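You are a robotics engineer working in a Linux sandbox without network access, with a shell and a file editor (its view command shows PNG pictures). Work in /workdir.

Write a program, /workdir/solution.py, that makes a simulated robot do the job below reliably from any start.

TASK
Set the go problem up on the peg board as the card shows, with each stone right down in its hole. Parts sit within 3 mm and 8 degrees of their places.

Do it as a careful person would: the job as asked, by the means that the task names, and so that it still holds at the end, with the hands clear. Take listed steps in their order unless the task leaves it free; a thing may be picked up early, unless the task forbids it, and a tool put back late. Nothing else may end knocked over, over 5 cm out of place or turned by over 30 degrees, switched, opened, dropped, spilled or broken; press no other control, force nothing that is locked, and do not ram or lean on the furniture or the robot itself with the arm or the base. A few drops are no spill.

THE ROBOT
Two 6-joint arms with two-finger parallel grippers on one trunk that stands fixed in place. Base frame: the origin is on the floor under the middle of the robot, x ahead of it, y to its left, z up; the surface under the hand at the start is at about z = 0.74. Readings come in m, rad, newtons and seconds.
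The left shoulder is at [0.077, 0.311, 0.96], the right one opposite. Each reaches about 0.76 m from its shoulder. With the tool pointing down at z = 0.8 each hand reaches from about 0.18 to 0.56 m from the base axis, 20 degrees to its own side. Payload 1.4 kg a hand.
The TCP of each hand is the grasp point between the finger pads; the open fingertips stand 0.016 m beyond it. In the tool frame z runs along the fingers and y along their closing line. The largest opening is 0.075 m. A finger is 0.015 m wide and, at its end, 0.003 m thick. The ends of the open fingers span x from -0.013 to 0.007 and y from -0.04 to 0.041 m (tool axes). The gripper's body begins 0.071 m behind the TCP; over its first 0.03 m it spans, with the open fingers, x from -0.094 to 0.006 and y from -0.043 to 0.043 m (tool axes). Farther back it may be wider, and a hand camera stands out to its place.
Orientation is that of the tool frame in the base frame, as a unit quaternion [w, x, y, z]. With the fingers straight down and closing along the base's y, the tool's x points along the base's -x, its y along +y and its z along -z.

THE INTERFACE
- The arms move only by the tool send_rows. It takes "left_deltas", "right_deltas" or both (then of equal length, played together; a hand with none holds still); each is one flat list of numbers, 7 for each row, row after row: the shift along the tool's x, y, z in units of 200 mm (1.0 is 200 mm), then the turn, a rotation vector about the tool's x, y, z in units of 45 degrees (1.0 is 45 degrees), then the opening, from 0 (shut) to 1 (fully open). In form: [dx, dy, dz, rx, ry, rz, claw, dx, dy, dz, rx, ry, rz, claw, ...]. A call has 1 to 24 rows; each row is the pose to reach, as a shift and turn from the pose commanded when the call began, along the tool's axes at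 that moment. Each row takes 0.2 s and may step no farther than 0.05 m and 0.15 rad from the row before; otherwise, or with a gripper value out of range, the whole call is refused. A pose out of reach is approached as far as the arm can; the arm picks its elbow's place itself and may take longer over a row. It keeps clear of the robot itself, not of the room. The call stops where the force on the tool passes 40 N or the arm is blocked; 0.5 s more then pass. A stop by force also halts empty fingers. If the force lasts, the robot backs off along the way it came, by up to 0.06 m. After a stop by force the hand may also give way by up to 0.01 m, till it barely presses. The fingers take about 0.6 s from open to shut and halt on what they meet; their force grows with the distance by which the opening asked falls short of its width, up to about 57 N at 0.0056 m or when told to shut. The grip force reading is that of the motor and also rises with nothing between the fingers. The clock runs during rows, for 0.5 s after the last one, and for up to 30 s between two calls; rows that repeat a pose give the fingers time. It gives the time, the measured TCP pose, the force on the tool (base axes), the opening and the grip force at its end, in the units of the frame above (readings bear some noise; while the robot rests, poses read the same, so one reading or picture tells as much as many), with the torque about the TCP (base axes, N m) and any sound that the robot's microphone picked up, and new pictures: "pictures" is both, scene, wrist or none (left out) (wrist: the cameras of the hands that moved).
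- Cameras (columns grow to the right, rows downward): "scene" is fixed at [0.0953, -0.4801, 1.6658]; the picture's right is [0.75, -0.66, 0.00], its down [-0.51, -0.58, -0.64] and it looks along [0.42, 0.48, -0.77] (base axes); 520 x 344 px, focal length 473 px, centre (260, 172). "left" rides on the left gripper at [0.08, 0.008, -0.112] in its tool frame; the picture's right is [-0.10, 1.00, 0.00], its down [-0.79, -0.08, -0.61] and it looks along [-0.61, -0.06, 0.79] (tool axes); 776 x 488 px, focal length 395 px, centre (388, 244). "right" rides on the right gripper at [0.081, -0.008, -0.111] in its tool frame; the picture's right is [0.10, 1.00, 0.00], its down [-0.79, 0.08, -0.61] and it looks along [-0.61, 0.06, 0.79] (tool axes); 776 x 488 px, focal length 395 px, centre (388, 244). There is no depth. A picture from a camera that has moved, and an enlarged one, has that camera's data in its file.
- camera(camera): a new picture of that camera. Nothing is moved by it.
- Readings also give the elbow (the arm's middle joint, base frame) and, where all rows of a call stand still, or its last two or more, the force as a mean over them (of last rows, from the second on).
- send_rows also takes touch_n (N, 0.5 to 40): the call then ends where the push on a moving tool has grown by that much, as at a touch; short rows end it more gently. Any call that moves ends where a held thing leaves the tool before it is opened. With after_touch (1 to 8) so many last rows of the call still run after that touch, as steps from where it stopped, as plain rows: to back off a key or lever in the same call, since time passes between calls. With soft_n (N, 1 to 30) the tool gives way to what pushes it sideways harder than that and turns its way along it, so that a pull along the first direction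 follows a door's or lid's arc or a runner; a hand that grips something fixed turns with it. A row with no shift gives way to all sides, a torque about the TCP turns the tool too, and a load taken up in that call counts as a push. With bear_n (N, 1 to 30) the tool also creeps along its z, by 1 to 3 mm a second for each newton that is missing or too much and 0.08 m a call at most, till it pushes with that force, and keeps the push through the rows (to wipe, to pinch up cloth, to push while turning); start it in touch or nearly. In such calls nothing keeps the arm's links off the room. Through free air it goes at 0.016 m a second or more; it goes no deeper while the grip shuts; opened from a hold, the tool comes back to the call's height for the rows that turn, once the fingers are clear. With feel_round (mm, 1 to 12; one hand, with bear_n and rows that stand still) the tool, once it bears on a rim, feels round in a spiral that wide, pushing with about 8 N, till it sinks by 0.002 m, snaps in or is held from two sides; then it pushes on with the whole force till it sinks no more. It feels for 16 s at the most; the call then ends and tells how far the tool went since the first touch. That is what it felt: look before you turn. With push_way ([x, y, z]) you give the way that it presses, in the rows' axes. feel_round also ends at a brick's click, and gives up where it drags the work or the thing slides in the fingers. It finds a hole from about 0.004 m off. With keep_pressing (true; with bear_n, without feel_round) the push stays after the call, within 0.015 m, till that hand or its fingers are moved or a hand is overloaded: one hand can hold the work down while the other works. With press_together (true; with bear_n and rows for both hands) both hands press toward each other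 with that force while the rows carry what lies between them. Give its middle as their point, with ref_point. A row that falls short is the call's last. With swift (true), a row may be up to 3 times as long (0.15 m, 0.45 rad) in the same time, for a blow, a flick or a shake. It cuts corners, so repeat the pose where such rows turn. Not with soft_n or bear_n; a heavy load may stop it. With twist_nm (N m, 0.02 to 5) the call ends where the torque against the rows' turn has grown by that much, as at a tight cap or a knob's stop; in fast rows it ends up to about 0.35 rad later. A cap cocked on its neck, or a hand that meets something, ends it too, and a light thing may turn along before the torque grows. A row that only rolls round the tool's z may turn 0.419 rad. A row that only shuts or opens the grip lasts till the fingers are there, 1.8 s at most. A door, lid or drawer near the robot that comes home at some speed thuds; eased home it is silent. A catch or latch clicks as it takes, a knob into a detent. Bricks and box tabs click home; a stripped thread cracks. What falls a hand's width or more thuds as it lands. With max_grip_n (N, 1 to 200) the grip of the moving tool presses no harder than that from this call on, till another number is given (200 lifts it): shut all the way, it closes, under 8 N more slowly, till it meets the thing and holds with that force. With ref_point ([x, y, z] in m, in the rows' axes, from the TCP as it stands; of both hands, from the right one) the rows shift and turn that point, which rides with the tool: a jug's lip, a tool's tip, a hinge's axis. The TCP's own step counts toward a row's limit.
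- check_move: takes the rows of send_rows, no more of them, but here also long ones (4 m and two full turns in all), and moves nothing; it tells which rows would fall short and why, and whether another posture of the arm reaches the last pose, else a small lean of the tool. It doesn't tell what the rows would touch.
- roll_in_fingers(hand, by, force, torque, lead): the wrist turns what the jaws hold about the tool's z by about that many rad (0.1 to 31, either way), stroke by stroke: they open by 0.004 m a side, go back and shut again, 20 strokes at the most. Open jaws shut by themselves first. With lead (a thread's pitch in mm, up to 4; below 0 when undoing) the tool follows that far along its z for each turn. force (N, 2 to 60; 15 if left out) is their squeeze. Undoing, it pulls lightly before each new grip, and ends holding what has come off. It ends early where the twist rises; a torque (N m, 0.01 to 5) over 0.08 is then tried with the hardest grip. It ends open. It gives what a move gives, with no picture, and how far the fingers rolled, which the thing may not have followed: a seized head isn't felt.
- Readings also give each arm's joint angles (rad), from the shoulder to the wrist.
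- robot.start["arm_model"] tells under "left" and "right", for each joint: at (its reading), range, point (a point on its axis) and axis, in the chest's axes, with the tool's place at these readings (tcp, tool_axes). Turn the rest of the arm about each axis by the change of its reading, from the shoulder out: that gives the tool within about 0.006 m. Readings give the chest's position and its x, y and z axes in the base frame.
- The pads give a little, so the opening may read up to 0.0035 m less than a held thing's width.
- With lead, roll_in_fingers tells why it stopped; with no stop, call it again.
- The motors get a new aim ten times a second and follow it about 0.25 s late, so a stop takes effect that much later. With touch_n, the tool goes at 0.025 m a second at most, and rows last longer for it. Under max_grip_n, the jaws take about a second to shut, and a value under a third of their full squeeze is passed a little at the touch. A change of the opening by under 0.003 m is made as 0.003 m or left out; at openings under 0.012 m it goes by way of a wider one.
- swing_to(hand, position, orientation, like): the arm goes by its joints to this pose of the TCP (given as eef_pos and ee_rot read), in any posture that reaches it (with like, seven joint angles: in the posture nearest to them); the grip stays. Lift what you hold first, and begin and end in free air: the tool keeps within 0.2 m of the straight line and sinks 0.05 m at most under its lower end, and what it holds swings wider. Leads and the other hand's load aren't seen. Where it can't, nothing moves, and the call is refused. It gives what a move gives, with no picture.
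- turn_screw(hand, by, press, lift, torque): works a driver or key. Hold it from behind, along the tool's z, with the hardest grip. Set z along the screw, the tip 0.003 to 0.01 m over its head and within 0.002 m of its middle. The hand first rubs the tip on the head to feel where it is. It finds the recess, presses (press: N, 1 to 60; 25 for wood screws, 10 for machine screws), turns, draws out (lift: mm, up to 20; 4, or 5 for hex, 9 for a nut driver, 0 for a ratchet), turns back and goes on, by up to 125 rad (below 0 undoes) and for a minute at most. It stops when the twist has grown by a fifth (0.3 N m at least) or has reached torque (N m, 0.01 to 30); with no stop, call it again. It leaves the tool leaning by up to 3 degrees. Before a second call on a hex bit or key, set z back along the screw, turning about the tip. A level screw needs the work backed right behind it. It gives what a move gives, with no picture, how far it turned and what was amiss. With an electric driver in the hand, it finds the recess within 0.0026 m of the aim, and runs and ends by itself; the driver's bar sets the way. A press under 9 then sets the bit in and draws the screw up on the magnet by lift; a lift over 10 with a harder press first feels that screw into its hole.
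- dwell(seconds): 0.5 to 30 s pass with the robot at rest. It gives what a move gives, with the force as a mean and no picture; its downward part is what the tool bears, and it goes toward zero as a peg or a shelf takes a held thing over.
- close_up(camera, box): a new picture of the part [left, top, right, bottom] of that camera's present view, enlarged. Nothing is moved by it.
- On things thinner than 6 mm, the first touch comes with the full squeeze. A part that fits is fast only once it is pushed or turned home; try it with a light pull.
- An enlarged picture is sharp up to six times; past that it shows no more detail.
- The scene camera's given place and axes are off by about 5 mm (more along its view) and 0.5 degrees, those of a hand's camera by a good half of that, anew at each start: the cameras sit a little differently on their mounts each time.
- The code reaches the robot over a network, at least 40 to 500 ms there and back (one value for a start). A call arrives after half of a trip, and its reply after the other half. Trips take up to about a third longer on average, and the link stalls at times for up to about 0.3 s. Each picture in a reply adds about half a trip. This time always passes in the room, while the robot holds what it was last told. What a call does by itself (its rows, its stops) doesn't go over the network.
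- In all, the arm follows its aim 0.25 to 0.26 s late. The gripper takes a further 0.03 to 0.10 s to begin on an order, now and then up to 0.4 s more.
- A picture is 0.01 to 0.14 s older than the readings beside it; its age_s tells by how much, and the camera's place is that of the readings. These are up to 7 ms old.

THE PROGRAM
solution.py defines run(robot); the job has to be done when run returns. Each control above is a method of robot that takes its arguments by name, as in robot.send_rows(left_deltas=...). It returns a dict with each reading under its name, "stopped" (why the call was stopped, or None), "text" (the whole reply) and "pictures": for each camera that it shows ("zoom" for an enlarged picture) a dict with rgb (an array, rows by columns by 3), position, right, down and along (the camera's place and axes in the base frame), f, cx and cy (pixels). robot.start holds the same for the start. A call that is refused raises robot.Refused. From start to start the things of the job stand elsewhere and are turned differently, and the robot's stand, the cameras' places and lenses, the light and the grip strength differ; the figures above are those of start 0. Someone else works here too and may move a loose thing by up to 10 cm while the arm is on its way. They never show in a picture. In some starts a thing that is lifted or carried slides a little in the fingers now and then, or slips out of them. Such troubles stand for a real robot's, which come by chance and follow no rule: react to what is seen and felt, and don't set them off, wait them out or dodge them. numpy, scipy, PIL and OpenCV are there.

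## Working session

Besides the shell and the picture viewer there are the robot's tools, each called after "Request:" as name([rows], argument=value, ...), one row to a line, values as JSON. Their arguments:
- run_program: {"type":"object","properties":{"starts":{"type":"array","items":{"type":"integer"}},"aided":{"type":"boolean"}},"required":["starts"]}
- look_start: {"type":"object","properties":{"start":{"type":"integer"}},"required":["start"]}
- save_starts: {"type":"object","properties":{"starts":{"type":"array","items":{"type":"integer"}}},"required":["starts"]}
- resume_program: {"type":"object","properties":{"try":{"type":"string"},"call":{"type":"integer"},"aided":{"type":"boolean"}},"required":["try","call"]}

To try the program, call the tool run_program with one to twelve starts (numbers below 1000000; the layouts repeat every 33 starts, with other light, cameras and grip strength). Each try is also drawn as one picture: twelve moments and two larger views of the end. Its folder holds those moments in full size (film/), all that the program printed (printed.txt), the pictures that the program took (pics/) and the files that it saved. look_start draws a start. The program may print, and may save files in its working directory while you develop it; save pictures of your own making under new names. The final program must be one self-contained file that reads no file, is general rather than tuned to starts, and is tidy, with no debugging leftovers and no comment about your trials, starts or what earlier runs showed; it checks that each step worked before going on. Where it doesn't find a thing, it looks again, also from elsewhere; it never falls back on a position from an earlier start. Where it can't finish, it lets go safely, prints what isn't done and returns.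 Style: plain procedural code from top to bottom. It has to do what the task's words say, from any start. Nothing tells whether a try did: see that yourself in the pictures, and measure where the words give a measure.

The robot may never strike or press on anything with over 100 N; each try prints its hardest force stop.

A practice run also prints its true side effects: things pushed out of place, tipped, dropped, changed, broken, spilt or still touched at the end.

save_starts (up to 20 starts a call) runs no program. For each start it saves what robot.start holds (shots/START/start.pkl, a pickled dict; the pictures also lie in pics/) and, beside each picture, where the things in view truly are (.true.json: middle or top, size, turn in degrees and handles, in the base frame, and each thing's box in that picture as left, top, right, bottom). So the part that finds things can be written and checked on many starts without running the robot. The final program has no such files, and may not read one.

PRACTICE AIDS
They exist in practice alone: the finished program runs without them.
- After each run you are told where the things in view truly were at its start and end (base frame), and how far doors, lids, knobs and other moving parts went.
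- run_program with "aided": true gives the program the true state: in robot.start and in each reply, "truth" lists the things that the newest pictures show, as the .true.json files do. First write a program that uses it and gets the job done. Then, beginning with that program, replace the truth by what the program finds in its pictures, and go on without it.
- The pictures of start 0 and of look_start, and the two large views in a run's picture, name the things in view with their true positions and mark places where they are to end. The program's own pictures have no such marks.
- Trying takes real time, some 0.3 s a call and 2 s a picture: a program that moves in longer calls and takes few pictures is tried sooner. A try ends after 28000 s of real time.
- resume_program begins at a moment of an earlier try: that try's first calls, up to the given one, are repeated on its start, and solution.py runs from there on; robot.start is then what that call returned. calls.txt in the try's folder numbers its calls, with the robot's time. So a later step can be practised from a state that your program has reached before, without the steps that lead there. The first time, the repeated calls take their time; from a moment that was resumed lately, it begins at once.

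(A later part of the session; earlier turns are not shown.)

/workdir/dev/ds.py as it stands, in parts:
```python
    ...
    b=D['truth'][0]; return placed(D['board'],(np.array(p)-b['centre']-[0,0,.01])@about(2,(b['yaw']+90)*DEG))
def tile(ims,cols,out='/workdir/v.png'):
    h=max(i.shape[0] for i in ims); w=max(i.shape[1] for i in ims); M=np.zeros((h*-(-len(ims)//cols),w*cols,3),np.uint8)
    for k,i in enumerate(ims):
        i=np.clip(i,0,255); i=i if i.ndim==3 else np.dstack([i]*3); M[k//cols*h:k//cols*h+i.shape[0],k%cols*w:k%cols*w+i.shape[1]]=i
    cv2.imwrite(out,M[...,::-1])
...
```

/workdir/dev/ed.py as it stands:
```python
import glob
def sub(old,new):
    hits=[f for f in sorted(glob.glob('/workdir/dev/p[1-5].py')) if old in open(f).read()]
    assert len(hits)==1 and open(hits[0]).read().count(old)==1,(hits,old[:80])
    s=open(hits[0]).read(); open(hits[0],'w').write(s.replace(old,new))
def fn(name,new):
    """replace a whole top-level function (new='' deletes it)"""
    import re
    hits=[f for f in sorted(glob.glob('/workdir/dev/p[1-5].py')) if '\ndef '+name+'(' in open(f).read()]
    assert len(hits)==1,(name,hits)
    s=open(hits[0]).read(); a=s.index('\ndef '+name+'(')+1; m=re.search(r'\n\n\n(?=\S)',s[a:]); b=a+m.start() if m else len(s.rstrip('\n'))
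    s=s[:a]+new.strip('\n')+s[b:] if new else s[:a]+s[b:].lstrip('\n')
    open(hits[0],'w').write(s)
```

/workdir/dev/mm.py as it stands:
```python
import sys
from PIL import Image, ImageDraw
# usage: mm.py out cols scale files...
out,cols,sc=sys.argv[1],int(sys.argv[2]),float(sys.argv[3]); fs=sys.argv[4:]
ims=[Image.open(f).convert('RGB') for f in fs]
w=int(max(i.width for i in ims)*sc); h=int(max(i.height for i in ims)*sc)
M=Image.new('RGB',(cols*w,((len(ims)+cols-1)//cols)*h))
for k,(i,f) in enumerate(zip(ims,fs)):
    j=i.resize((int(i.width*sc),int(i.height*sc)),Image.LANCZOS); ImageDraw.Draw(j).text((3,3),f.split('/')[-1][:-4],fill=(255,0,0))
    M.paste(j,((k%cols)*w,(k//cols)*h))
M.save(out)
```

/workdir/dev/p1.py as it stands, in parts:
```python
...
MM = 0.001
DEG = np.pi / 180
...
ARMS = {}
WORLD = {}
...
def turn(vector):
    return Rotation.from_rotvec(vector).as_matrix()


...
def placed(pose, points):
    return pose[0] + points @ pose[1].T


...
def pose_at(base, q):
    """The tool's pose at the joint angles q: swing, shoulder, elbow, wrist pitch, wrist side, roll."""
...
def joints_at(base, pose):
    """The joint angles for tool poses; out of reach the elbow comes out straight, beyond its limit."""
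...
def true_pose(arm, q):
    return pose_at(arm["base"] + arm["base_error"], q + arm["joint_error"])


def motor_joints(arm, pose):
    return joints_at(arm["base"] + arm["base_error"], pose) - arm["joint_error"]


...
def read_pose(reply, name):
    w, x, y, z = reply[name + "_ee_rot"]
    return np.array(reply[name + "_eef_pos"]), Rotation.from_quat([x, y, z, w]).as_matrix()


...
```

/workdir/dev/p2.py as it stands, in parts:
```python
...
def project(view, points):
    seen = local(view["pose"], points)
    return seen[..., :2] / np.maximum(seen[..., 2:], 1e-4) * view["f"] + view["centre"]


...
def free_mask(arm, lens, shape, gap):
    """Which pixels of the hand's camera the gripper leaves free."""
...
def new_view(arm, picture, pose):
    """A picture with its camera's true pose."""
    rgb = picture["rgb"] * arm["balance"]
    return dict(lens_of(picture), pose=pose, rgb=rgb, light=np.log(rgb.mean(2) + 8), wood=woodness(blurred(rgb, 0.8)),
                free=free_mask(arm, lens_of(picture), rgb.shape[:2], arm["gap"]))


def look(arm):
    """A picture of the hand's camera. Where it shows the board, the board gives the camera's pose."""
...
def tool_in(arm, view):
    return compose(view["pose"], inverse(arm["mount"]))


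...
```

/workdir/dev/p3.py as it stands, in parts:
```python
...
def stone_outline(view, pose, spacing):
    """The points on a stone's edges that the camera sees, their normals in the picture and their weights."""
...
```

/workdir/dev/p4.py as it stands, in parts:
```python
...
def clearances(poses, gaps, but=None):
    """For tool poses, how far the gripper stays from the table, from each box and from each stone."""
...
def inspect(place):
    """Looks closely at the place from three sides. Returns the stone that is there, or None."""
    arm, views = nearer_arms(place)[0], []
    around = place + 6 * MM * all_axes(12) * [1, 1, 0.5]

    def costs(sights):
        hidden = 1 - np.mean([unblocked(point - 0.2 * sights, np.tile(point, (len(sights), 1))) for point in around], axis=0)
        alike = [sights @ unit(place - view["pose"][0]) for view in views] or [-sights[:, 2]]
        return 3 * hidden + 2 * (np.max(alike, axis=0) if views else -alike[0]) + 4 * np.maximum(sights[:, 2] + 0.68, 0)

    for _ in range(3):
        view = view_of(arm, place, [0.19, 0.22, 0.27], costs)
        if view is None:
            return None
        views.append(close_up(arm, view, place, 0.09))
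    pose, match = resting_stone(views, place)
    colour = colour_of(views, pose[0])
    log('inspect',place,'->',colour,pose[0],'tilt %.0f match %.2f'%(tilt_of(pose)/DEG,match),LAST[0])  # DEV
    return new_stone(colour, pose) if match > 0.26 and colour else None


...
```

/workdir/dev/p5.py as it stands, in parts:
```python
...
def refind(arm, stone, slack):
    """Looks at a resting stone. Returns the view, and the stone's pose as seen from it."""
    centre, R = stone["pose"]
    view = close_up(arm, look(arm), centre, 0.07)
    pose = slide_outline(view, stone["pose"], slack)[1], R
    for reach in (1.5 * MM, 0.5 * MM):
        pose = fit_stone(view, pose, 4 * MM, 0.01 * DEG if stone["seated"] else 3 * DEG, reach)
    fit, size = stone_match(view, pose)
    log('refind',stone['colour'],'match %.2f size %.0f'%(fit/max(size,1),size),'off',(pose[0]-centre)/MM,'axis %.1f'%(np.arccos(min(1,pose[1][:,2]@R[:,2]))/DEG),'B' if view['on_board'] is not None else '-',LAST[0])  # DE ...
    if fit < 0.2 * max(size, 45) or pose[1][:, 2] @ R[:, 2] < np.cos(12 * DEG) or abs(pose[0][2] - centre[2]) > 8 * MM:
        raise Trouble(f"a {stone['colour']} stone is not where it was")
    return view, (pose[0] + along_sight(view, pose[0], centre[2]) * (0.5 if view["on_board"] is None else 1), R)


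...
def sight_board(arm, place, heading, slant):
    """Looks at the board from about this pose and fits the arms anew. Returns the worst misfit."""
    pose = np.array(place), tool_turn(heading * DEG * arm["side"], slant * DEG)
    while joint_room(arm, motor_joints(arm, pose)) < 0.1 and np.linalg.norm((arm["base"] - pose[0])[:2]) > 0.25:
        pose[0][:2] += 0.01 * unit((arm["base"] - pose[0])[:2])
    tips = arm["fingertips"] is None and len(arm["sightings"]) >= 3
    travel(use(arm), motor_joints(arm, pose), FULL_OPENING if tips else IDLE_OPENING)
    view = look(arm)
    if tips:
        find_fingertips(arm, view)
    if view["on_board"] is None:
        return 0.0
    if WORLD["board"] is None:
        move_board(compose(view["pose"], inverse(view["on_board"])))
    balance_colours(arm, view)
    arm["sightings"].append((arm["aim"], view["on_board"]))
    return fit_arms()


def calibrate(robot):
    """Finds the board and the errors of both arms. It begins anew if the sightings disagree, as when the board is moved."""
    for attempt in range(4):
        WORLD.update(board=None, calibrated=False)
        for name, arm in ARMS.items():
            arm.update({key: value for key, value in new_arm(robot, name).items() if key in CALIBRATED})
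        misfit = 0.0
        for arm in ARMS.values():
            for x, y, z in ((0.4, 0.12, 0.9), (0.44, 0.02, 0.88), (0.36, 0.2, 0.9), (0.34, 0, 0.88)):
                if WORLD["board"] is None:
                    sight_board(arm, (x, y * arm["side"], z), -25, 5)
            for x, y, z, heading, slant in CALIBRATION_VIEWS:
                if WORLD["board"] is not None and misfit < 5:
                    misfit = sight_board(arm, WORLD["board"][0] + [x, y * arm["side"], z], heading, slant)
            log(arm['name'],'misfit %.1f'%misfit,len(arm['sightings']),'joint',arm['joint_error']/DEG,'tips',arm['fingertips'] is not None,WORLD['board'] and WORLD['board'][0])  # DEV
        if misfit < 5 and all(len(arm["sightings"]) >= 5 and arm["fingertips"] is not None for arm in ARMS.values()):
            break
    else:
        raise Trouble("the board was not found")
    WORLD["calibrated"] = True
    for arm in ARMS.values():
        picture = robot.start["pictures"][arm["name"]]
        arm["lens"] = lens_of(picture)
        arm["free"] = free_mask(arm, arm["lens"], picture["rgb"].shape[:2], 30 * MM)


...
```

```bash
cd /workdir; for s in 73 77 86 84; do echo == $s; grep -E "PLAN|TROUBLE|SHORT|MISSED|lay at|survey|misfit" runs/013_start$s/out.txt | cut -c1-150 | awk 'NR<=48'; done | cut -c1-150 | head -130
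```

```text
== 73
[40 #20] left misfit 2.5 9 joint [-0.    -0.097  0.604  2.57  -0.209  1.204] tips True [ 0.481 -0.067  0.76 ]
[81 #39] right misfit 2.5 8 joint [ 1.129 -0.632  0.942  0.292 -2.176  0.876] tips True [ 0.486 -0.062  0.76 ]
[142 #71] survey 0 racks [array([0.48 , 0.172, 0.761]), array([ 0.498, -0.306,  0.761])] seated 7 inspect [array([0.43 , 0.226]), array([ 0.43 , -0.29
[304 #160] PLAN black [0.431 0.226 0.756] tilt 1 -> B2 left cost 0.37 lean [12.5  0. ] gap 26
[358 #199] PLAN white [ 0.52  -0.236  0.749] tilt 90 -> B6 right cost 1.65 lean [-77.5   0. ] gap 26
[380 #211] TROUBLE no free place to lay a stone down
[436 #240] survey 0 racks [array([0.482, 0.172, 0.761]), array([ 0.498, -0.308,  0.761])] seated 10 inspect [array([ 0.474, -0.288]), array([ 0.422, -
[529 #288] PLAN white [ 0.422 -0.425  0.75 ] tilt 59 -> B6 right cost 1.20 lean [37.5  0. ] gap 26
[582 #324] PLAN black [0.505 0.15  0.766] tilt 0 -> B4 left cost 0.57 lean [22.5  0. ] gap 26
[643 #370] PLAN black [0.461 0.149 0.766] tilt 0 -> C3 left cost 0.57 lean [22.5  0. ] gap 26
[697 #416] PLAN black [0.417 0.147 0.766] tilt 0 -> D3 left cost 0.57 lean [22.5  0. ] gap 26
[745 #452] PLAN black [0.415 0.191 0.766] tilt 0 -> E1 left cost 0.57 lean [22.5  0. ] gap 26
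[797 #493] PLAN white [ 0.43  -0.296  0.766] tilt 0 -> C4 right cost 0.57 lean [22.5  0. ] gap 26
[850 #533] PLAN black [0.503 0.194 0.766] tilt 0 -> E2 left cost 0.57 lean [22.5  0. ] gap 26
[900 #569] PLAN white [ 0.473 -0.289  0.766] tilt 0 -> C5 right cost 0.57 lean [22.5  0. ] gap 26
[961 #619] PLAN white [ 0.56  -0.276  0.766] tilt 0 -> E3 right cost 0.57 lean [22.5  0. ] gap 26
[1084 #729] TROUBLE a white stone is not where it was
[1141 #758] survey 0 racks [array([0.479, 0.175, 0.761]), array([ 0.498, -0.308,  0.761])] seated 10 inspect [array([ 0.478, -0.332]), array([ 0.52 , 
[1209 #791] PLAN white [ 0.366 -0.028  0.765] tilt 0 -> E3 left cost 0.57 lean [22.5  0. ] gap 26
[1270 #833] PLAN white [ 0.479 -0.333  0.766] tilt 0 -> E4 right cost 0.57 lean [22.5  0. ] gap 26
[1337 #881] PLAN white [ 0.523 -0.326  0.766] tilt 0 -> F2 right cost 0.57 lean [22.5  0. ] gap 26
[1393 #926] MISSED hole, depth -0.5
[1541 #1066] TROUBLE no free place to lay a stone down
[1586 #1093] survey 0 racks [array([0.479, 0.174, 0.761]), array([ 0.501, -0.305,  0.761])] seated 11 inspect [array([0.694, 0.048]), array([0.684, 0.
[1739 #1173] survey 1 racks [array([0.48 , 0.174, 0.761]), array([ 0.497, -0.307,  0.761])] seated 11 inspect [array([ 0.73 , -0.264]), array([0.684, 
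[1909 #1265] survey 2 racks [array([0.482, 0.175, 0.761]), array([ 0.497, -0.308,  0.761])] seated 11 inspect [array([ 0.73 , -0.264]), array([ 0.524,
[2170 #1402] survey 3 racks [array([0.481, 0.175, 0.761]), array([ 0.5  , -0.307,  0.761])] seated 11 inspect [array([0.328, 0.026]), array([0.688, 0.
[2524 #1619] survey 4 racks [array([0.481, 0.175, 0.761]), array([ 0.498, -0.307,  0.761])] seated 11 inspect [array([ 0.73 , -0.264]), array([0.68 , 
== 77
[44 #20] left misfit 1.7 9 joint [ 0.    -0.418  0.764  2.311  0.6    0.469] tips True [ 0.493 -0.01   0.76 ]
[90 #39] right misfit 2.9 8 joint [-0.343  0.249  0.148  3.709 -1.036  2.615] tips True [ 0.489 -0.017  0.76 ]
[164 #73] survey 0 racks [array([ 0.507, -0.263,  0.761]), array([0.518, 0.225, 0.761])] seated 7 inspect [array([0.394, 0.226]), array([ 0.422, -0.31
[259 #118] SHORT stopped in row 3 (right hand): the force on the tool passed its limit at 40 N (the readings are from after the stop); the commanded p
[260 #119] TROUBLE the right arm stopped: stopped in row 3 (right hand): the force on the tool passed its limit at 40 N (the readings are from after t
[323 #147] survey 0 racks [array([ 0.507, -0.265,  0.761]), array([0.518, 0.224, 0.761])] seated 8 inspect [array([0.396, 0.228]), array([ 0.422, -0.3
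[444 #204] PLAN black [0.393 0.227 0.75 ] tilt 122 -> B2 left cost 1.75 lean [-92.5   0. ] gap 26
[478 #221] lay at [0.375 0.26  0.75 ] tilt 58
[509 #238] PLAN black [0.376 0.259 0.75 ] tilt 56 -> B2 left cost 0.36 lean [32.5  0. ] gap 26
[575 #282] MISSED hole, depth -2.4
[641 #332] PLAN black [0.37  0.046 0.765] tilt 0 -> B2 left cost 0.57 lean [22.5  0. ] gap 26
[707 #382] PLAN black [0.484 0.303 0.748] tilt 179 -> B4 left cost 3.25 lean [-157.5    0. ] gap 26
[727 #393] lay at [0.375 0.26  0.75 ] tilt 123
[758 #410] PLAN black [0.373 0.261 0.75 ] tilt 121 -> B4 left cost 1.75 lean [92.5  0. ] gap 26
[783 #422] lay at [0.375 0.26  0.75 ] tilt 58
[815 #439] PLAN black [0.373 0.26  0.75 ] tilt 57 -> B4 left cost 0.39 lean [32.5  0. ] gap 26
[874 #476] PLAN white [ 0.53  -0.196  0.749] tilt 90 -> B6 right cost 1.68 lean [-72.5   0. ] gap 26
[900 #489] TROUBLE no free place to lay a stone down
[954 #516] survey 0 racks [array([ 0.507, -0.263,  0.761]), array([0.518, 0.224, 0.761])] seated 9 inspect [array([0.536, 0.254]), array([ 0.42 , -0.3
[1039 #555] PLAN white [ 0.424 -0.32   0.756] tilt 1 -> B6 right cost 0.37 lean [27.5  0. ] gap 26
[1110 #599] TROUBLE the stone at B6 is not right down
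[1164 #626] survey 0 racks [array([ 0.503, -0.259,  0.761]), array([0.518, 0.227, 0.761])] seated 6 inspect [array([0.446, 0.204]), array([ 0.444, -0.
[1333 #703] PLAN white [ 0.444 -0.239  0.766] tilt 2 -> C4 right cost 0.41 lean [22.5  0. ] gap 26
[1461 #791] MISSED hole, depth -0.7
[1511 #825] PLAN white [0.375 0.05  0.765] tilt 0 -> C4 left cost 0.57 lean [22.5  0. ] gap 26
[1626 #898] PLAN white [0.375 0.05  0.765] tilt 0 -> C4 right cost 0.57 lean [22.5  0. ] gap 26
[1699 #946] PLAN white [ 0.488 -0.24   0.767] tilt 3 -> C5 right cost 0.38 lean [22.5  0. ] gap 26
[1793 #1013] PLAN white [0.375 0.05  0.765] tilt 0 -> C5 right cost 0.57 lean [22.5  0. ] gap 26
[1859 #1059] MISSED hole, depth -0.3
[1896 #1087] PLAN white [ 0.531 -0.285  0.765] tilt 1 -> E3 right cost 0.73 lean [17.5  0. ] gap 26
[1950 #1126] MISSED hole, depth -0.8
[1994 #1157] PLAN black [0.453 0.203 0.766] tilt 0 -> C3 left cost 0.57 lean [22.5  0. ] gap 26
[2051 #1192] PLAN black [0.497 0.205 0.766] tilt 0 -> D3 left cost 0.57 lean [22.5  0. ] gap 26
[2106 #1230] PLAN black [0.541 0.206 0.766] tilt 0 -> E1 left cost 0.57 lean [22.5  0. ] gap 26
[2207 #1298] PLAN black [0.375 0.05  0.765] tilt 0 -> E1 right cost 0.57 lean [22.5  0. ] gap 26
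[2274 #1343] MISSED hole, depth -1.1
[2316 #1377] PLAN white [ 0.481 -0.281  0.766] tilt 0 -> E4 right cost 0.57 lean [22.5  0. ] gap 26
[2386 #1425] PLAN white [ 0.57  -0.238  0.766] tilt 0 -> F2 right cost 0.57 lean [22.5  0. ] gap 26
[2448 #1467] PLAN black [0.539 0.25  0.766] tilt 0 -> E2 left cost 0.57 lean [22.5  0. ] gap 26
[2689 #1582] survey 0 racks [array([ 0.509, -0.263,  0.761]), array([0.517, 0.232, 0.761])] seated 12 inspect [array([ 0.73 , -0.228])]
[2843 #1653] survey 1 racks [array([ 0.506, -0.263,  0.761]), array([0.52 , 0.231, 0.761])] seated 12 inspect []
[3091 #1773] survey 2 racks [array([ 0.51 , -0.263,  0.761]), array([0.519, 0.229, 0.761])] seated 12 inspect [array([ 0.73, -0.23]), array([0.604, 0.
[3139 #1794] SHORT stopped in row 10 (right hand): the force on the tool passed its limit at 40 N (the readings are from after the stop); the commande
[3140 #1795] TROUBLE the right arm stopped: stopped in row 10 (right hand): the force on the tool passed its limit at 40 N (the readings are from afte
[3247 #1851] survey 2 racks [array([ 0.506, -0.264,  0.761]), array([0.518, 0.235, 0.761])] seated 12 inspect []
[3380 #1912] survey 3 racks [array([ 0.51 , -0.264,  0.761]), array([0.518, 0.227, 0.761])] seated 12 inspect [array([0.61, 0.18]), array([ 0.346, -0.
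[5018 #2724] survey 4 racks [array([ 0.512, -0.262,  0.761]), array([0.52 , 0.226, 0.761])] seated 12 inspect [array([ 0.73 , -0.226]), array([0.606, 
== 86
[40 #20] left misfit 3.1 9 joint [-0.    -0.057  0.028  0.25   0.389 -2.031] tips True [ 0.486 -0.067  0.76 ]
[82 #39] right misfit 3.1 8 joint [-0.798 -0.125  0.266  2.365 -0.935 -0.425] tips True [ 0.477 -0.076  0.76 ]
[156 #76] survey 0 racks [array([0.488, 0.202, 0.761]), array([ 0.498, -0.312,  0.761])] seated 12 inspect [array([0.512, 0.09 ])]
[178 #87] PLAN black [0.513 0.09  0.749] tilt 89 -> B2 left cost 2.05 lean [-57.5   0. ] gap 26
[197 #98] TROUBLE no free place to lay a stone down
[263 #129] survey 0 racks [array([0.488, 0.205, 0.761]), array([ 0.498, -0.313,  0.761])] seated 12 inspect []
[263 #129] PLAN black [0.422 0.183 0.766] tilt 0 -> B2 left cost 0.57 lean [22.5  0. ] gap 26
[306 #161] PLAN black [0.466 0.183 0.766] tilt 0 -> B4 left cost 0.57 lean [22.5  0. ] gap 26
[351 #192] PLAN black [0.422 0.227 0.766] tilt 0 -> C3 left cost 0.57 lean [22.5  0. ] gap 26
[394 #227] PLAN black [0.466 0.227 0.766] tilt 0 -> D3 left cost 0.57 lean [22.5  0. ] gap 26
[436 #257] PLAN white [ 0.433 -0.287  0.766] tilt 0 -> B6 right cost 0.57 lean [22.5  0. ] gap 26
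[477 #285] PLAN black [0.51  0.227 0.766] tilt 0 -> E1 left cost 0.57 lean [22.5  0. ] gap 26
[539 #332] PLAN white [ 0.477 -0.29   0.766] tilt 0 -> C4 right cost 0.57 lean [22.5  0. ] gap 26
[610 #383] PLAN white [ 0.521 -0.292  0.766] tilt 0 -> C5 right cost 0.57 lean [22.5  0. ] gap 26
[659 #417] PLAN white [ 0.565 -0.294  0.766] tilt 0 -> E3 right cost 0.57 lean [22.5  0. ] gap 26
[700 #449] PLAN white [ 0.431 -0.331  0.766] tilt 0 -> E4 right cost 0.57 lean [22.5  0. ] gap 26
[741 #481] PLAN white [ 0.475 -0.334  0.766] tilt 0 -> F2 right cost 0.57 lean [22.5  0. ] gap 26
[804 #533] PLAN white [ 0.519 -0.336  0.766] tilt 0 -> G3 right cost 0.57 lean [22.5  0. ] gap 26
[917 #609] survey 0 racks [array([0.487, 0.204, 0.761]), array([ 0.498, -0.312,  0.761])] seated 11 inspect [array([0.702, 0.146]), array([ 0.716, -0.
[1074 #693] survey 1 racks [array([0.485, 0.204, 0.761]), array([ 0.501, -0.311,  0.761])] seated 12 inspect [array([0.7  , 0.138]), array([0.55, 0.59
[1260 #793] survey 2 racks [array([0.488, 0.204, 0.761]), array([ 0.499, -0.312,  0.761])] seated 12 inspect [array([0.704, 0.144])]
[1386 #861] survey 3 racks [array([0.489, 0.204, 0.761]), array([ 0.5  , -0.312,  0.761])] seated 12 inspect [array([0.702, 0.146]), array([0.482, 0.5
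[1679 #1016] survey 4 racks [array([0.486, 0.202, 0.761]), array([ 0.499, -0.314,  0.761])] seated 12 inspect [array([0.7  , 0.138]), array([0.644, 0.
== 84
[41 #20] left misfit 3.1 9 joint [-0.    -0.117  0.445  0.017  0.713 -0.677] tips True [ 0.508 -0.063  0.76 ]
[55 #26] right misfit 11.3 2 joint [-9.153 -0.131  1.065 -0.848  1.185  2.659] tips False [ 0.489 -0.083  0.76 ]
[101 #47] left misfit 3.4 9 joint [-0.     0.004  0.12   0.143  0.577 -0.798] tips True [ 0.508 -0.064  0.76 ]
[144 #66] right misfit 3.4 7 joint [-0.884 -0.295  0.306 -0.017  1.506 -1.645] tips True [ 0.507 -0.065  0.76 ]
[208 #99] survey 0 racks [array([ 0.503, -0.309,  0.761]), array([0.534, 0.19 , 0.761])] seated 7 inspect [array([0.466, 0.108]), array([ 0.496, -0.36
[390 #196] PLAN black [0.39  0.171 0.75 ] tilt 124 -> B2 left cost 2.61 lean [122.5   0. ] gap 26
[417 #212] lay at [0.375 0.2   0.749] tilt 90
[447 #231] PLAN black [0.376 0.197 0.749] tilt 90 -> B2 left cost 1.62 lean [92.5  0. ] gap 26
[472 #244] lay at [0.375 0.2   0.75 ] tilt 58
[502 #262] PLAN black [0.373 0.202 0.749] tilt 90 -> B2 left cost 1.61 lean [92.5  0. ] gap 26
[526 #275] lay at [0.375 0.2   0.75 ] tilt 58
[556 #293] PLAN black [0.377 0.2   0.749] tilt 90 -> B2 left cost 1.61 lean [82.5  0. ] gap 26
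[581 #306] lay at [0.375 0.2   0.75 ] tilt 58
[612 #325] PLAN black [0.377 0.2   0.749] tilt 91 -> B2 left cost 1.62 lean [92.5  0. ] gap 26
[636 #338] lay at [0.375 0.2   0.75 ] tilt 58
[665 #356] PLAN black [0.376 0.196 0.75 ] tilt 59 -> B2 left cost 0.44 lean [37.5  0. ] gap 26
[710 #385] PLAN black [0.466 0.107 0.75 ] tilt 57 -> B4 left cost 2.67 lean [-37.5   0. ] gap 22
[728 #396] lay at [0.375 0.2   0.75 ] tilt 58
[762 #416] PLAN black [0.378 0.206 0.749] tilt 90 -> B4 left cost 1.63 lean [-92.5   0. ] gap 26
[781 #427] lay at [0.375 0.26  0.75 ] tilt 58
[818 #446] TROUBLE a stone that was laid down is not there
[884 #476] survey 0 racks [array([ 0.503, -0.31 ,  0.761]), array([0.534, 0.19 , 0.761])] seated 10 inspect [array([0.378, 0.246]), array([ 0.496, -0.
[1042 #554] PLAN black [0.375 0.246 0.748] tilt 179 -> B4 left cost 3.24 lean [-157.5    0. ] gap 26
[1070 #570] lay at [0.375 0.26  0.75 ] tilt 123
[1102 #588] PLAN black [0.376 0.267 0.749] tilt 90 -> B4 left cost 1.62 lean [92.5  0. ] gap 26
[1122 #599] lay at [0.375 0.2   0.75 ] tilt 58
[1158 #619] PLAN white [ 0.498 -0.37   0.756] tilt 1 -> B6 right cost 0.37 lean [27.5  0. ] gap 26
[1196 #639] TROUBLE a white stone is not where it was
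```

```bash
cd /workdir; cat > dev/rec.py <<'EOF'
import pickle,sys,glob,os,time,numpy as np,cv2
for _p in sorted(glob.glob('/workdir/dev/p[1-5].py')): exec(open(_p).read())
np.set_printoptions(precision=3,suppress=True,linewidth=200)
LAST=[None]*4
def log(*a): print(*a)
def load(d):
    d=d if '/' in d else sorted(glob.glob('/workdir/runs/*_start'+d))[-1]; L=[]; f=open(d+'/rec.pkl','rb')
    while True:
        try: L.append(pickle.load(f))
        except Exception: break
    return d,L
def restore(L,n,robot=None):
    import copy
    W,A=copy.deepcopy(L[n][3][0]); WORLD.clear(); WORLD.update(W); ARMS.clear(); ARMS.update(A)
    for a in ARMS.values():
        a['robot']=robot; a['sightings']=[]
        if 'lens' in a: a['free']=free_mask(a,a['lens'],(488,776),.03)
def picture(d,L,n):
    p=list(L[n][2]['pictures'].values())[0]; return dict(p,rgb=cv2.imread(d+'/'+p['file'])[...,::-1].copy())
class Play:
    def __init__(s,d,L,n): s.d,s.L,s.n=d,L,n
    def camera(s,camera): s.n+=1; assert s.L[s.n-1][0]=='camera'; LAST[0]=picture(s.d,s.L,s.n-1)['file']; return {'pictures':{camera:picture(s.d,s.L,s.n-1)}}
    def close_up(s,camera,box): s.n+=1; assert s.L[s.n-1][0]=='close_up'; LAST[0]=picture(s.d,s.L,s.n-1)['file']; return {'pictures':{'zoom':picture(s.d,s.L,s.n-1)}}
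def view_at(d,L,n):
    """arm, wide view, zoom (or None) of camera call n"""
    restore(L,n,Play(d,L,n)); arm=ARMS[L[n][1]['camera']]; v=look(arm); z=None
    if n+1<len(L) and L[n+1][0]=='close_up': z=dict(new_view(arm,picture(d,L,n+1),v['pose']),on_board=v['on_board'])
    return arm,v,z
def tile(ims,cols,out='/workdir/v.png',scale=1):
    ims=[cv2.resize(np.clip(i,0,255).astype(np.uint8),None,fx=scale,fy=scale,interpolation=cv2.INTER_AREA) for i in ims]
    h=max(i.shape[0] for i in ims); w=max(i.shape[1] for i in ims); M=np.zeros((h*-(-len(ims)//cols),w*cols,3),np.uint8)
    for k,i in enumerate(ims):
        i=i if i.ndim==3 else np.dstack([i]*3); M[k//cols*h:k//cols*h+i.shape[0],k%cols*w:k%cols*w+i.shape[1]]=i
    cv2.imwrite(out,M[...,::-1])
def draw(view,pose=None,text='',gain=1):
    im=np.clip(view['rgb']*gain,0,255).astype(np.uint8).copy()
    if pose is not None:
        P,_,w=stone_outline(view,pose,.7*MM)
        for p in project(view,P[w>0]): cv2.circle(im,(int(p[0]),int(p[1])),2,(255,0,0),-1)
    cv2.putText(im,text,(5,30),0,1,(255,255,0),2); return im
def rows_of(L,n):
    name=[k for k in L[n][1] if k.endswith('deltas')][0][:-7]; a=L[n][3][0][1][name]; D=np.array(L[n][1][name+'_deltas']).reshape(-1,7)
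    p0,R0=pose_at(a['base'],a['aim']); return name,joints_at(a['base'],(p0+D[:,:3]@R0.T*.2,R0@turn(D[:,3:6]*45*DEG)))
EOF
cat > /tmp/a.py <<'EOF'
exec(open('/workdir/dev/rec.py').read())
d,L=load('77')
for n in (118,1794):
    restore(L,n); name,Q=rows_of(L,n); arm=ARMS[name]; print(n,L[n][3][1],L[n][2]['right_force'],L[n][2]['right_wrist_torque'],'card',WORLD['card'][0],'racks',[r[0] for r in WORLD['racks']])
    k=2 if n==118 else 9
    for q in [arm['aim'],*Q[max(k-3,0):k+2]]:
        T=true_pose(arm,q); print((q/DEG).round(0),T[0],'cam',placed(T,arm['mount'][0]),'clear',(clearances((T[0][None],T[1][None]),arm['opening'])[:10,0]/MM).round(0))
    print('read',joints_at(arm['base'],read_pose(L[n][2],name))/DEG)
EOF
python3 /tmp/a.py; grep SHORT runs/013_start77/out.txt | cut -c170-
```

```text
118 ['run', 'set_problem_up', 'survey', 'inspect', 'view_of', 'travel', 'send'] [8.0, -0.1, -0.1] [0.0, 0.02, 0.01] card [0.799 0.001 0.877] racks [array([ 0.507, -0.263,  0.761]), array([0.518, 0.225, 0.761])]
[ 5. 68. 28. 53. -1. -7.] [ 0.646 -0.252  0.862] cam [ 0.522 -0.261  0.925] clear [105. 274. 553. 328. 112. 110. 100. 108. 406. 405.]
[  6.  68.  23.  56.  -4. -11.] [ 0.644 -0.25   0.875] cam [ 0.52  -0.25   0.937] clear [118. 275. 544. 327. 122. 117. 110. 119. 407. 407.]
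[  6.  68.  23.  56.  -4. -11.] [ 0.644 -0.25   0.875] cam [ 0.52  -0.25   0.937] clear [118. 275. 544. 327. 122. 117. 110. 119. 407. 407.]
[  6.  68.  23.  56.  -4. -11.] [ 0.644 -0.25   0.875] cam [ 0.52  -0.25   0.937] clear [118. 275. 544. 327. 122. 117. 110. 119. 407. 407.]
[  7.  69.  24.  55.  -3. -10.] [ 0.645 -0.243  0.868] cam [ 0.521 -0.248  0.931] clear [111. 275. 542. 327. 112. 113. 105. 113. 399. 399.]
read [ 5.941 68.63  27.233 55.78  -3.912 -9.921]
1794 ['set_problem_up', 'survey', 'survey', 'inspect', 'view_of', 'travel', 'send'] [-0.6, -0.3, -2.4] [-0.01, 0.05, -0.04] card [0.799 0.001 0.877] racks [array([ 0.51 , -0.263,  0.761]), array([0.519, 0.229, 0.761])]
[ 3. 63. 43. 34. -1. -5.] [ 0.672 -0.274  0.849] cam [ 0.54  -0.283  0.894] clear [ 93. 287. 582. 346. 125.  81. 102. 111. 424. 422.]
[  6.  69.  22.  57.  -4. -11.] [ 0.644 -0.246  0.875] cam [ 0.52  -0.247  0.937] clear [118. 275. 541. 327. 119. 117. 109. 118. 406. 406.]
[  7.  70.  22.  56.  -3. -10.] [ 0.645 -0.239  0.868] cam [ 0.521 -0.244  0.931] clear [111. 275. 539. 327. 110. 113. 103. 112. 398. 397.]
[ 7. 70. 23. 55. -2. -9.] [ 0.646 -0.232  0.862] cam [ 0.522 -0.241  0.925] clear [105. 274. 538. 328. 100. 110.  98. 106. 390. 389.]
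[ 7. 70. 23. 55. -2. -9.] [ 0.646 -0.232  0.862] cam [ 0.522 -0.241  0.925] clear [105. 274. 538. 328. 100. 110.  98. 106. 390. 389.]
read [ 7.409 70.098 25.794 55.815 -2.695 -9.331]
ured one [] [-1.073 -0.791  3.051  1.328 -1.822 -1.411]
easured one [] [-0.018  0.053  2.863  0.716 -0.413 -0.455]
```

View /workdir/runs/013_start77/film.png

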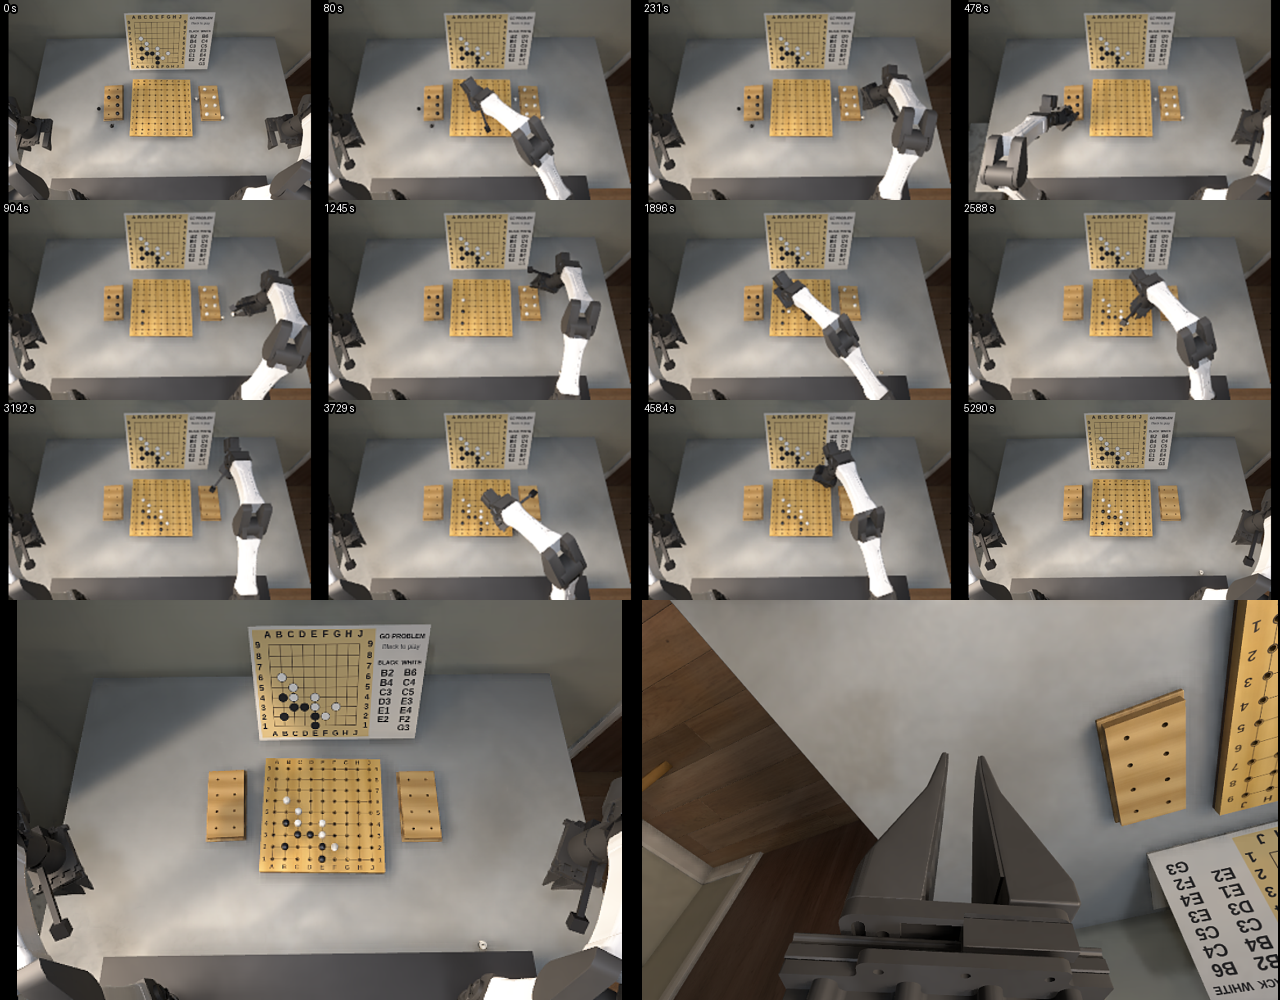

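```bash
cd /workdir; awk '/#238\]/,/#332\]/' runs/013_start77/out.txt | cut -c1-140 | sed 's/pics\///; s/_zoom.png//'; echo; awk '/#555\]/,/#599\]/' runs/013_start77/out.txt | cut -c1-140| sed 's/pics\///; s/_zoom.png//'
```

```text
[509 #238] inspect [0.375 0.26  0.75 ] -> black [0.376 0.259 0.747] tilt 56 match 0.51 279
[509 #238] stones bR bR bR bR wR wR wR wR w1 w90 b179 b56 racks 2
[509 #238] PLAN black [0.376 0.259 0.75 ] tilt 56 -> B2 left cost 0.36 lean [32.5  0. ] gap 26
[519 #242] refind black match 0.53 size 132 off [-2.098 -1.342 -3.059] axis 1.3 - 283
[526 #246] refind black match 0.52 size 143 off [-0.394 -0.264 -3.925] axis 1.8 - 287
[526 #246] grip miss [0.514 0.495 0.701] z -0.4 read-aim [-0.443 -3.788  1.589]
[529 #247] shut gap 16.3 expect [ 2.014  0.495 15.223] [32.5  0. ]
[533 #250] held black match 0.55 size 107 at [ 1.617 -0.056 15.968] lean [33.423  0.852] gap 16.3  292
[543 #254] held black match 0.58 size 96 at [ 1.65  -0.036 15.9  ] lean [33.27   0.834] gap 16.3  296
[543 #254] hover miss [-0.979 -3.223 13.303] tilt 0.6 trim [ 0.568  0.446 -0.437  0.599 -0.202 -0.116]
[546 #257] held black match 0.58 size 96 at [ 1.61  -0.058 15.959] lean [33.204  0.724] gap 16.3  299
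[546 #257] hover miss [ 0.954 -0.659  3.341] tilt 0.4 trim [ 0.488 -0.097  0.314  0.046  0.011  0.054]
[550 #260] held black match 0.56 size 96 at [ 1.555 -0.064 16.036] lean [33.109  0.721] gap 16.3  302
[550 #260] hover miss [-0.189  1.649  4.205] tilt 0.3 trim [ 0.443  0.328 -0.283  0.454 -0.351  0.008]
[554 #263] held black match 0.57 size 96 at [ 1.566 -0.067 16.021] lean [33.143  0.688] gap 16.3  305
[554 #263] hover miss [ 0.747 -0.049  3.525] tilt 0.1 trim [ 0.348  0.182 -0.206  0.574 -0.225  0.038]
[557 #266] held black match 0.55 size 102 at [ 1.084 -0.125 16.468] lean [35.605  0.974] gap 16.3  308
[557 #266] hover miss [-2.031 -1.509  4.189] tilt 2.4 trim [ 0.645  0.343 -0.419  0.663 -0.202 -0.323]
[561 #269] held black match 0.55 size 100 at [ 1.422 -0.064 15.978] lean [36.051  1.236] gap 16.3  312
[561 #269] hover miss [0.342 1.402 5.22 ] tilt 0.3 trim [ 0.442  0.312 -0.114  0.074  0.024 -0.094]
[565 #272] held black match 0.58 size 96 at [ 1.568 -0.064 16.007] lean [33.038  0.566] gap 16.3  315
[565 #272] hover miss [ 1.607 -0.3    2.53 ] tilt 2.9 trim [ 0.379  0.204 -0.296  0.736 -0.17   0.033]
[568 #275] held black match 0.57 size 102 at [ 1.142 -0.126 16.393] lean [35.534  0.882] gap 16.3  318
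[568 #275] hover miss [-1.134 -1.078  5.69 ] tilt 2.4 trim [ 0.516  0.255  0.089  0.039  0.005 -0.064]
[572 #278] held black match 0.58 size 96 at [ 1.694 -0.046 15.832] lean [33.283  0.589] gap 16.2  321
[572 #278] hover miss [ 0.494 -0.163  4.297] tilt 2.0 trim [ 0.703  0.439 -0.113  0.425 -0.38  -0.335]
[575 #280] sink 10.3 seen [ 0.062  1.615 -5.344] read -6.4 B F [-2.0, 2.2, 10.7]
[575 #282] held black match 0.56 size 92 at [ 1.479 -0.06  16.122] lean [32.932  0.895] gap 16.2  325
[575 #282] MISSED hole, depth -2.4
[584 #286] held black match 0.58 size 96 at [ 3.011  0.033 13.803] lean [33.414  0.517] gap 16.2  329
[584 #286] hover miss [-4.92  -1.203 14.426] tilt 0.5 trim [ 0.521  0.47  -0.484  0.298  0.084  0.007]
[591 #291] held black match 0.59 size 107 at [ 2.974  0.032 13.869] lean [33.438  0.526] gap 16.2  335
[591 #291] hover miss [-1.605 -2.047 12.383] tilt 0.1 trim [ 0.332  0.173 -0.219  0.182  0.121  0.183]
[595 #294] held black match 0.57 size 96 at [ 2.955  0.042 13.89 ] lean [33.319  0.463] gap 16.2  338
[595 #294] hover miss [ 0.355 -0.582  5.626] tilt 0.3 trim [ 0.284  0.341  0.058 -0.296  0.282  0.093]
[598 #297] held black match 0.55 size 96 at [ 2.997  0.009 13.838] lean [33.262  0.683] gap 16.2  341
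[598 #297] hover miss [-2.294  0.623  2.049] tilt 0.0 trim [ 0.321  0.346 -0.573  0.284  0.356 -0.163]
[601 #300] held black match 0.57 size 96 at [ 2.983  0.033 13.847] lean [33.356  0.466] gap 16.2  344
[601 #300] hover miss [ 0.792 -0.394  3.94 ] tilt 0.2 trim [ 0.367  0.126 -0.143 -0.081  0.304  0.14 ]
[604 #303] held black match 0.59 size 107 at [ 3.025  0.03  13.787] lean [33.429  0.367] gap 16.2  347
[604 #303] hover miss [0.838 0.734 4.924] tilt 0.2 trim [ 0.254  0.327 -0.333  0.177  0.227  0.172]
[608 #306] held black match 0.55 size 96 at [ 2.976  0.03  13.855] lean [33.382  0.458] gap 16.2  350
[608 #306] hover miss [ 1.355 -1.128  3.039] tilt 0.2 trim [ 0.335 -0.063 -0.042  0.356  0.102  0.105]
[611 #309] held black match 0.55 size 96 at [ 2.876  0.036 14.007] lean [33.175  0.484] gap 16.2  353
[611 #309] hover miss [-0.995  0.204  3.638] tilt 0.0 trim [ 0.358 -0.006 -0.119  0.18   0.174  0.12 ]
[614 #312] held black match 0.58 size 96 at [ 2.99   0.032 13.837] lean [33.385  0.411] gap 16.2  356
[614 #312] hover miss [-1.095 -0.42   4.984] tilt 0.4 trim [ 0.387  0.187 -0.104 -0.094  0.324 -0.092]
[618 #315] held black match 0.57 size 96 at [ 2.996  0.029 13.825] lean [33.382  0.41 ] gap 16.2  359
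[618 #315] hover miss [ 1.095 -0.722  4.247] tilt 0.1 trim [ 0.401 -0.016  0.346 -0.41   0.305 -0.053]
[625 #320] held black match 0.56 size 102 at [ 2.39  -0.027 14.495] lean [35.681  0.658] gap 16.2  365
[625 #320] hover miss [-2.353 -0.543 10.75 ] tilt 2.4 trim [ 0.348  0.105 -0.474  0.342 -0.186 -0.046]
[629 #323] held black match 0.57 size 96 at [ 2.979  0.032 13.864] lean [33.419  0.326] gap 16.2  368
[629 #323] hover miss [-0.274  0.071  6.622] tilt 2.3 trim [ 0.279  0.552 -0.395 -0.164  0.105  0.351]
[632 #325] sink 12.6 seen [  2.681   0.432 -14.086] read -12.3 - F [-1.0, -0.2, 1.3]
[635 #327] sink 5.6 seen [ 0.     0.    -5.597] read -5.7 - F [-1.4, 0.6, 7.3]
[641 #332] refind black match 0.60 size 62 off [ 2.253 -2.148 -2.293] axis 0.0 B 377

[1039 #555] inspect [0.536 0.254 0.769] -> black [0.54  0.248 0.763] tilt 0 match 0.57 609
[1039 #555] stones bB4 bB2 bR bR bR wR wR wR wR w1 wR bR racks 2
[1039 #555] PLAN white [ 0.424 -0.32   0.756] tilt 1 -> B6 right cost 0.37 lean [27.5  0. ] gap 26
[1054 #560] refind white match 0.60 size 115 off [-1.053  0.77  -2.399] axis 0.1 - 614
[1060 #564] refind white match 0.55 size 127 off [ 1.017  2.962 -3.959] axis 0.2 - 619
[1060 #564] grip miss [ 1.383 -0.326  0.181] z -0.8 read-aim [-0.449 -0.597  1.703]
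[1063 #565] shut gap 16.3 expect [ 2.883 -0.326 14.426] [27.5  0. ]
[1068 #568] held white match 0.54 size 90 at [ 1.526  0.03  17.135] lean [27.363  0.037] gap 16.3  623
[1074 #571] held white match 0.48 size 92 at [ 1.395  0.024 17.393] lean [27.461  0.05 ] gap 16.3  626
[1074 #571] hover miss [-3.201 -2.549  9.372] tilt 0.6 trim [ 0.03   0.874 -2.142  0.801 -0.157 -0.292]
[1078 #574] held white match 0.49 size 92 at [ 1.511  0.018 17.2  ] lean [27.6    0.165] gap 16.3  629
[1078 #574] hover miss [-1.194 -1.424  4.106] tilt 0.5 trim [ 0.213  1.494 -3.367  1.373 -0.621 -0.383]
[1081 #577] held white match 0.45 size 94 at [ 1.445  0.02  17.316] lean [27.304  0.37 ] gap 16.3  632
[1081 #577] hover miss [0.605 0.772 2.989] tilt 0.2 trim [ 0.056  0.958 -2.494  0.965 -0.105 -0.057]
[1085 #580] held white match 0.48 size 94 at [ 1.397  0.029 17.383] lean [27.127  0.244] gap 16.3  635
[1085 #580] hover miss [0.862 0.864 4.264] tilt 0.5 trim [ 0.     0.94  -2.458  1.168 -0.059 -0.352]
[1089 #583] held white match 0.46 size 92 at [ 1.542  0.002 17.146] lean [27.437  0.056] gap 16.3  638
[1094 #587] held white match 0.48 size 92 at [ 1.41   0.029 17.383] lean [27.355  0.086] gap 16.3  642
[1094 #587] hover miss [ 2.82  -0.381  8.351] tilt 0.4 trim [ 0.181 -2.404  4.131 -2.182  0.123  0.219]
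[1098 #590] held white match 0.46 size 92 at [ 1.418  0.034 17.387] lean [27.341  0.017] gap 16.3  645
[1098 #590] hover miss [0.157 0.238 5.629] tilt 0.3 trim [ 0.109 -1.976  3.585 -1.854  0.358  0.386]
[1101 #592] sink 11.6 seen [  0.138   0.733 -10.076] read -10.0 B F [1.4, 1.0, 0.5]
[1104 #594] sink 6.9 seen [ 0.182  0.059 -7.161] read -7.2 B F [3.8, 3.7, 2.9]
[1110 #599] refind white match 0.52 size 106 off [2.083 1.592 1.37 ] axis 0.0 B 654
```

```bash
cd /workdir; cat > /tmp/a.py <<'EOF'
exec(open('/workdir/dev/rec.py').read())
def log(*a): pass
out={}
for s in ('77','73','71'):
    d,L=load(s); prev=None; rows=[]
    for n in range(1,min(len(L),1000)):
        if L[n][0]=='camera' and ('hover_over' in L[n][3][1] or 'sink' in L[n][3][1]):
            restore(L,n,Play(d,L,n)); arm=ARMS[L[n][1]['camera']]; v=look(arm)
            if v['on_board'] is None: continue
            q=motor_joints(arm,tool_in(arm,v))
            rows.append((n,arm['name'],'sink' in L[n][3][1],arm['aim'],arm['read'],q,arm['base'],L[n-1][3][1][-3]))
    out[s]=rows
pickle.dump(out,open('/tmp/hov.pkl','wb'))
for s,rows in out.items():
    A=[];B=[];C=[];PA=[];PB=[]
    for a,b in zip(rows,rows[1:]):
        if b[0]-a[0]==3 and not a[2] and not b[2] and a[7]=='settle' and b[7]=='settle':
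            A.append((b[5]-b[3])-(a[5]-a[3])); B.append((b[5]-b[4])-(a[5]-a[4])); C.append((b[4]-b[3])-(a[4]-a[3]))
            P=lambda r,k:pose_at(r[6],r[k])[0]
            PA.append(P(b,5)-P(b,3)-P(a,5)+P(a,3)); PB.append(P(b,5)-P(b,4)-P(a,5)+P(a,4))
    r=lambda X:np.sqrt(np.mean(np.square(X),0)/2)
    print(s,len(A),'true-aim',r(A)/DEG,'true-read',r(B)/DEG,'read-aim',r(C)/DEG,'pos true-aim',r(PA)/MM,'true-read',r(PB)/MM)
EOF
time python3 /tmp/a.py; python3 dev/mm.py v.png 2 0.7 runs/013_start77/pics/654_zoom.png runs/013_start77/pics/645_zoom.png
```

```text
77 59 true-aim [0.088 0.331 0.579 0.383 0.143 0.161] true-read [0.045 0.217 0.405 0.223 0.093 0.082] read-aim [0.089 0.18  0.307 0.278 0.118 0.138] pos true-aim [0.756 0.648 0.902] true-read [0.46  0.337 0.328]
73 52 true-aim [0.111 0.201 0.286 0.293 0.165 0.157] true-read [0.062 0.062 0.11  0.153 0.11  0.117] read-aim [0.091 0.205 0.32  0.32  0.128 0.127] pos true-aim [0.614 0.613 0.943] true-read [0.205 0.271 0.311]
71 53 true-aim [0.077 0.178 0.326 0.299 0.122 0.145] true-read [0.042 0.087 0.174 0.188 0.091 0.085] read-aim [0.072 0.156 0.287 0.24  0.127 0.139] pos true-aim [0.624 0.638 0.784] true-read [0.181 0.234 0.258]
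real	0m55.922s
user	0m49.353s
sys	0m5.521s
```

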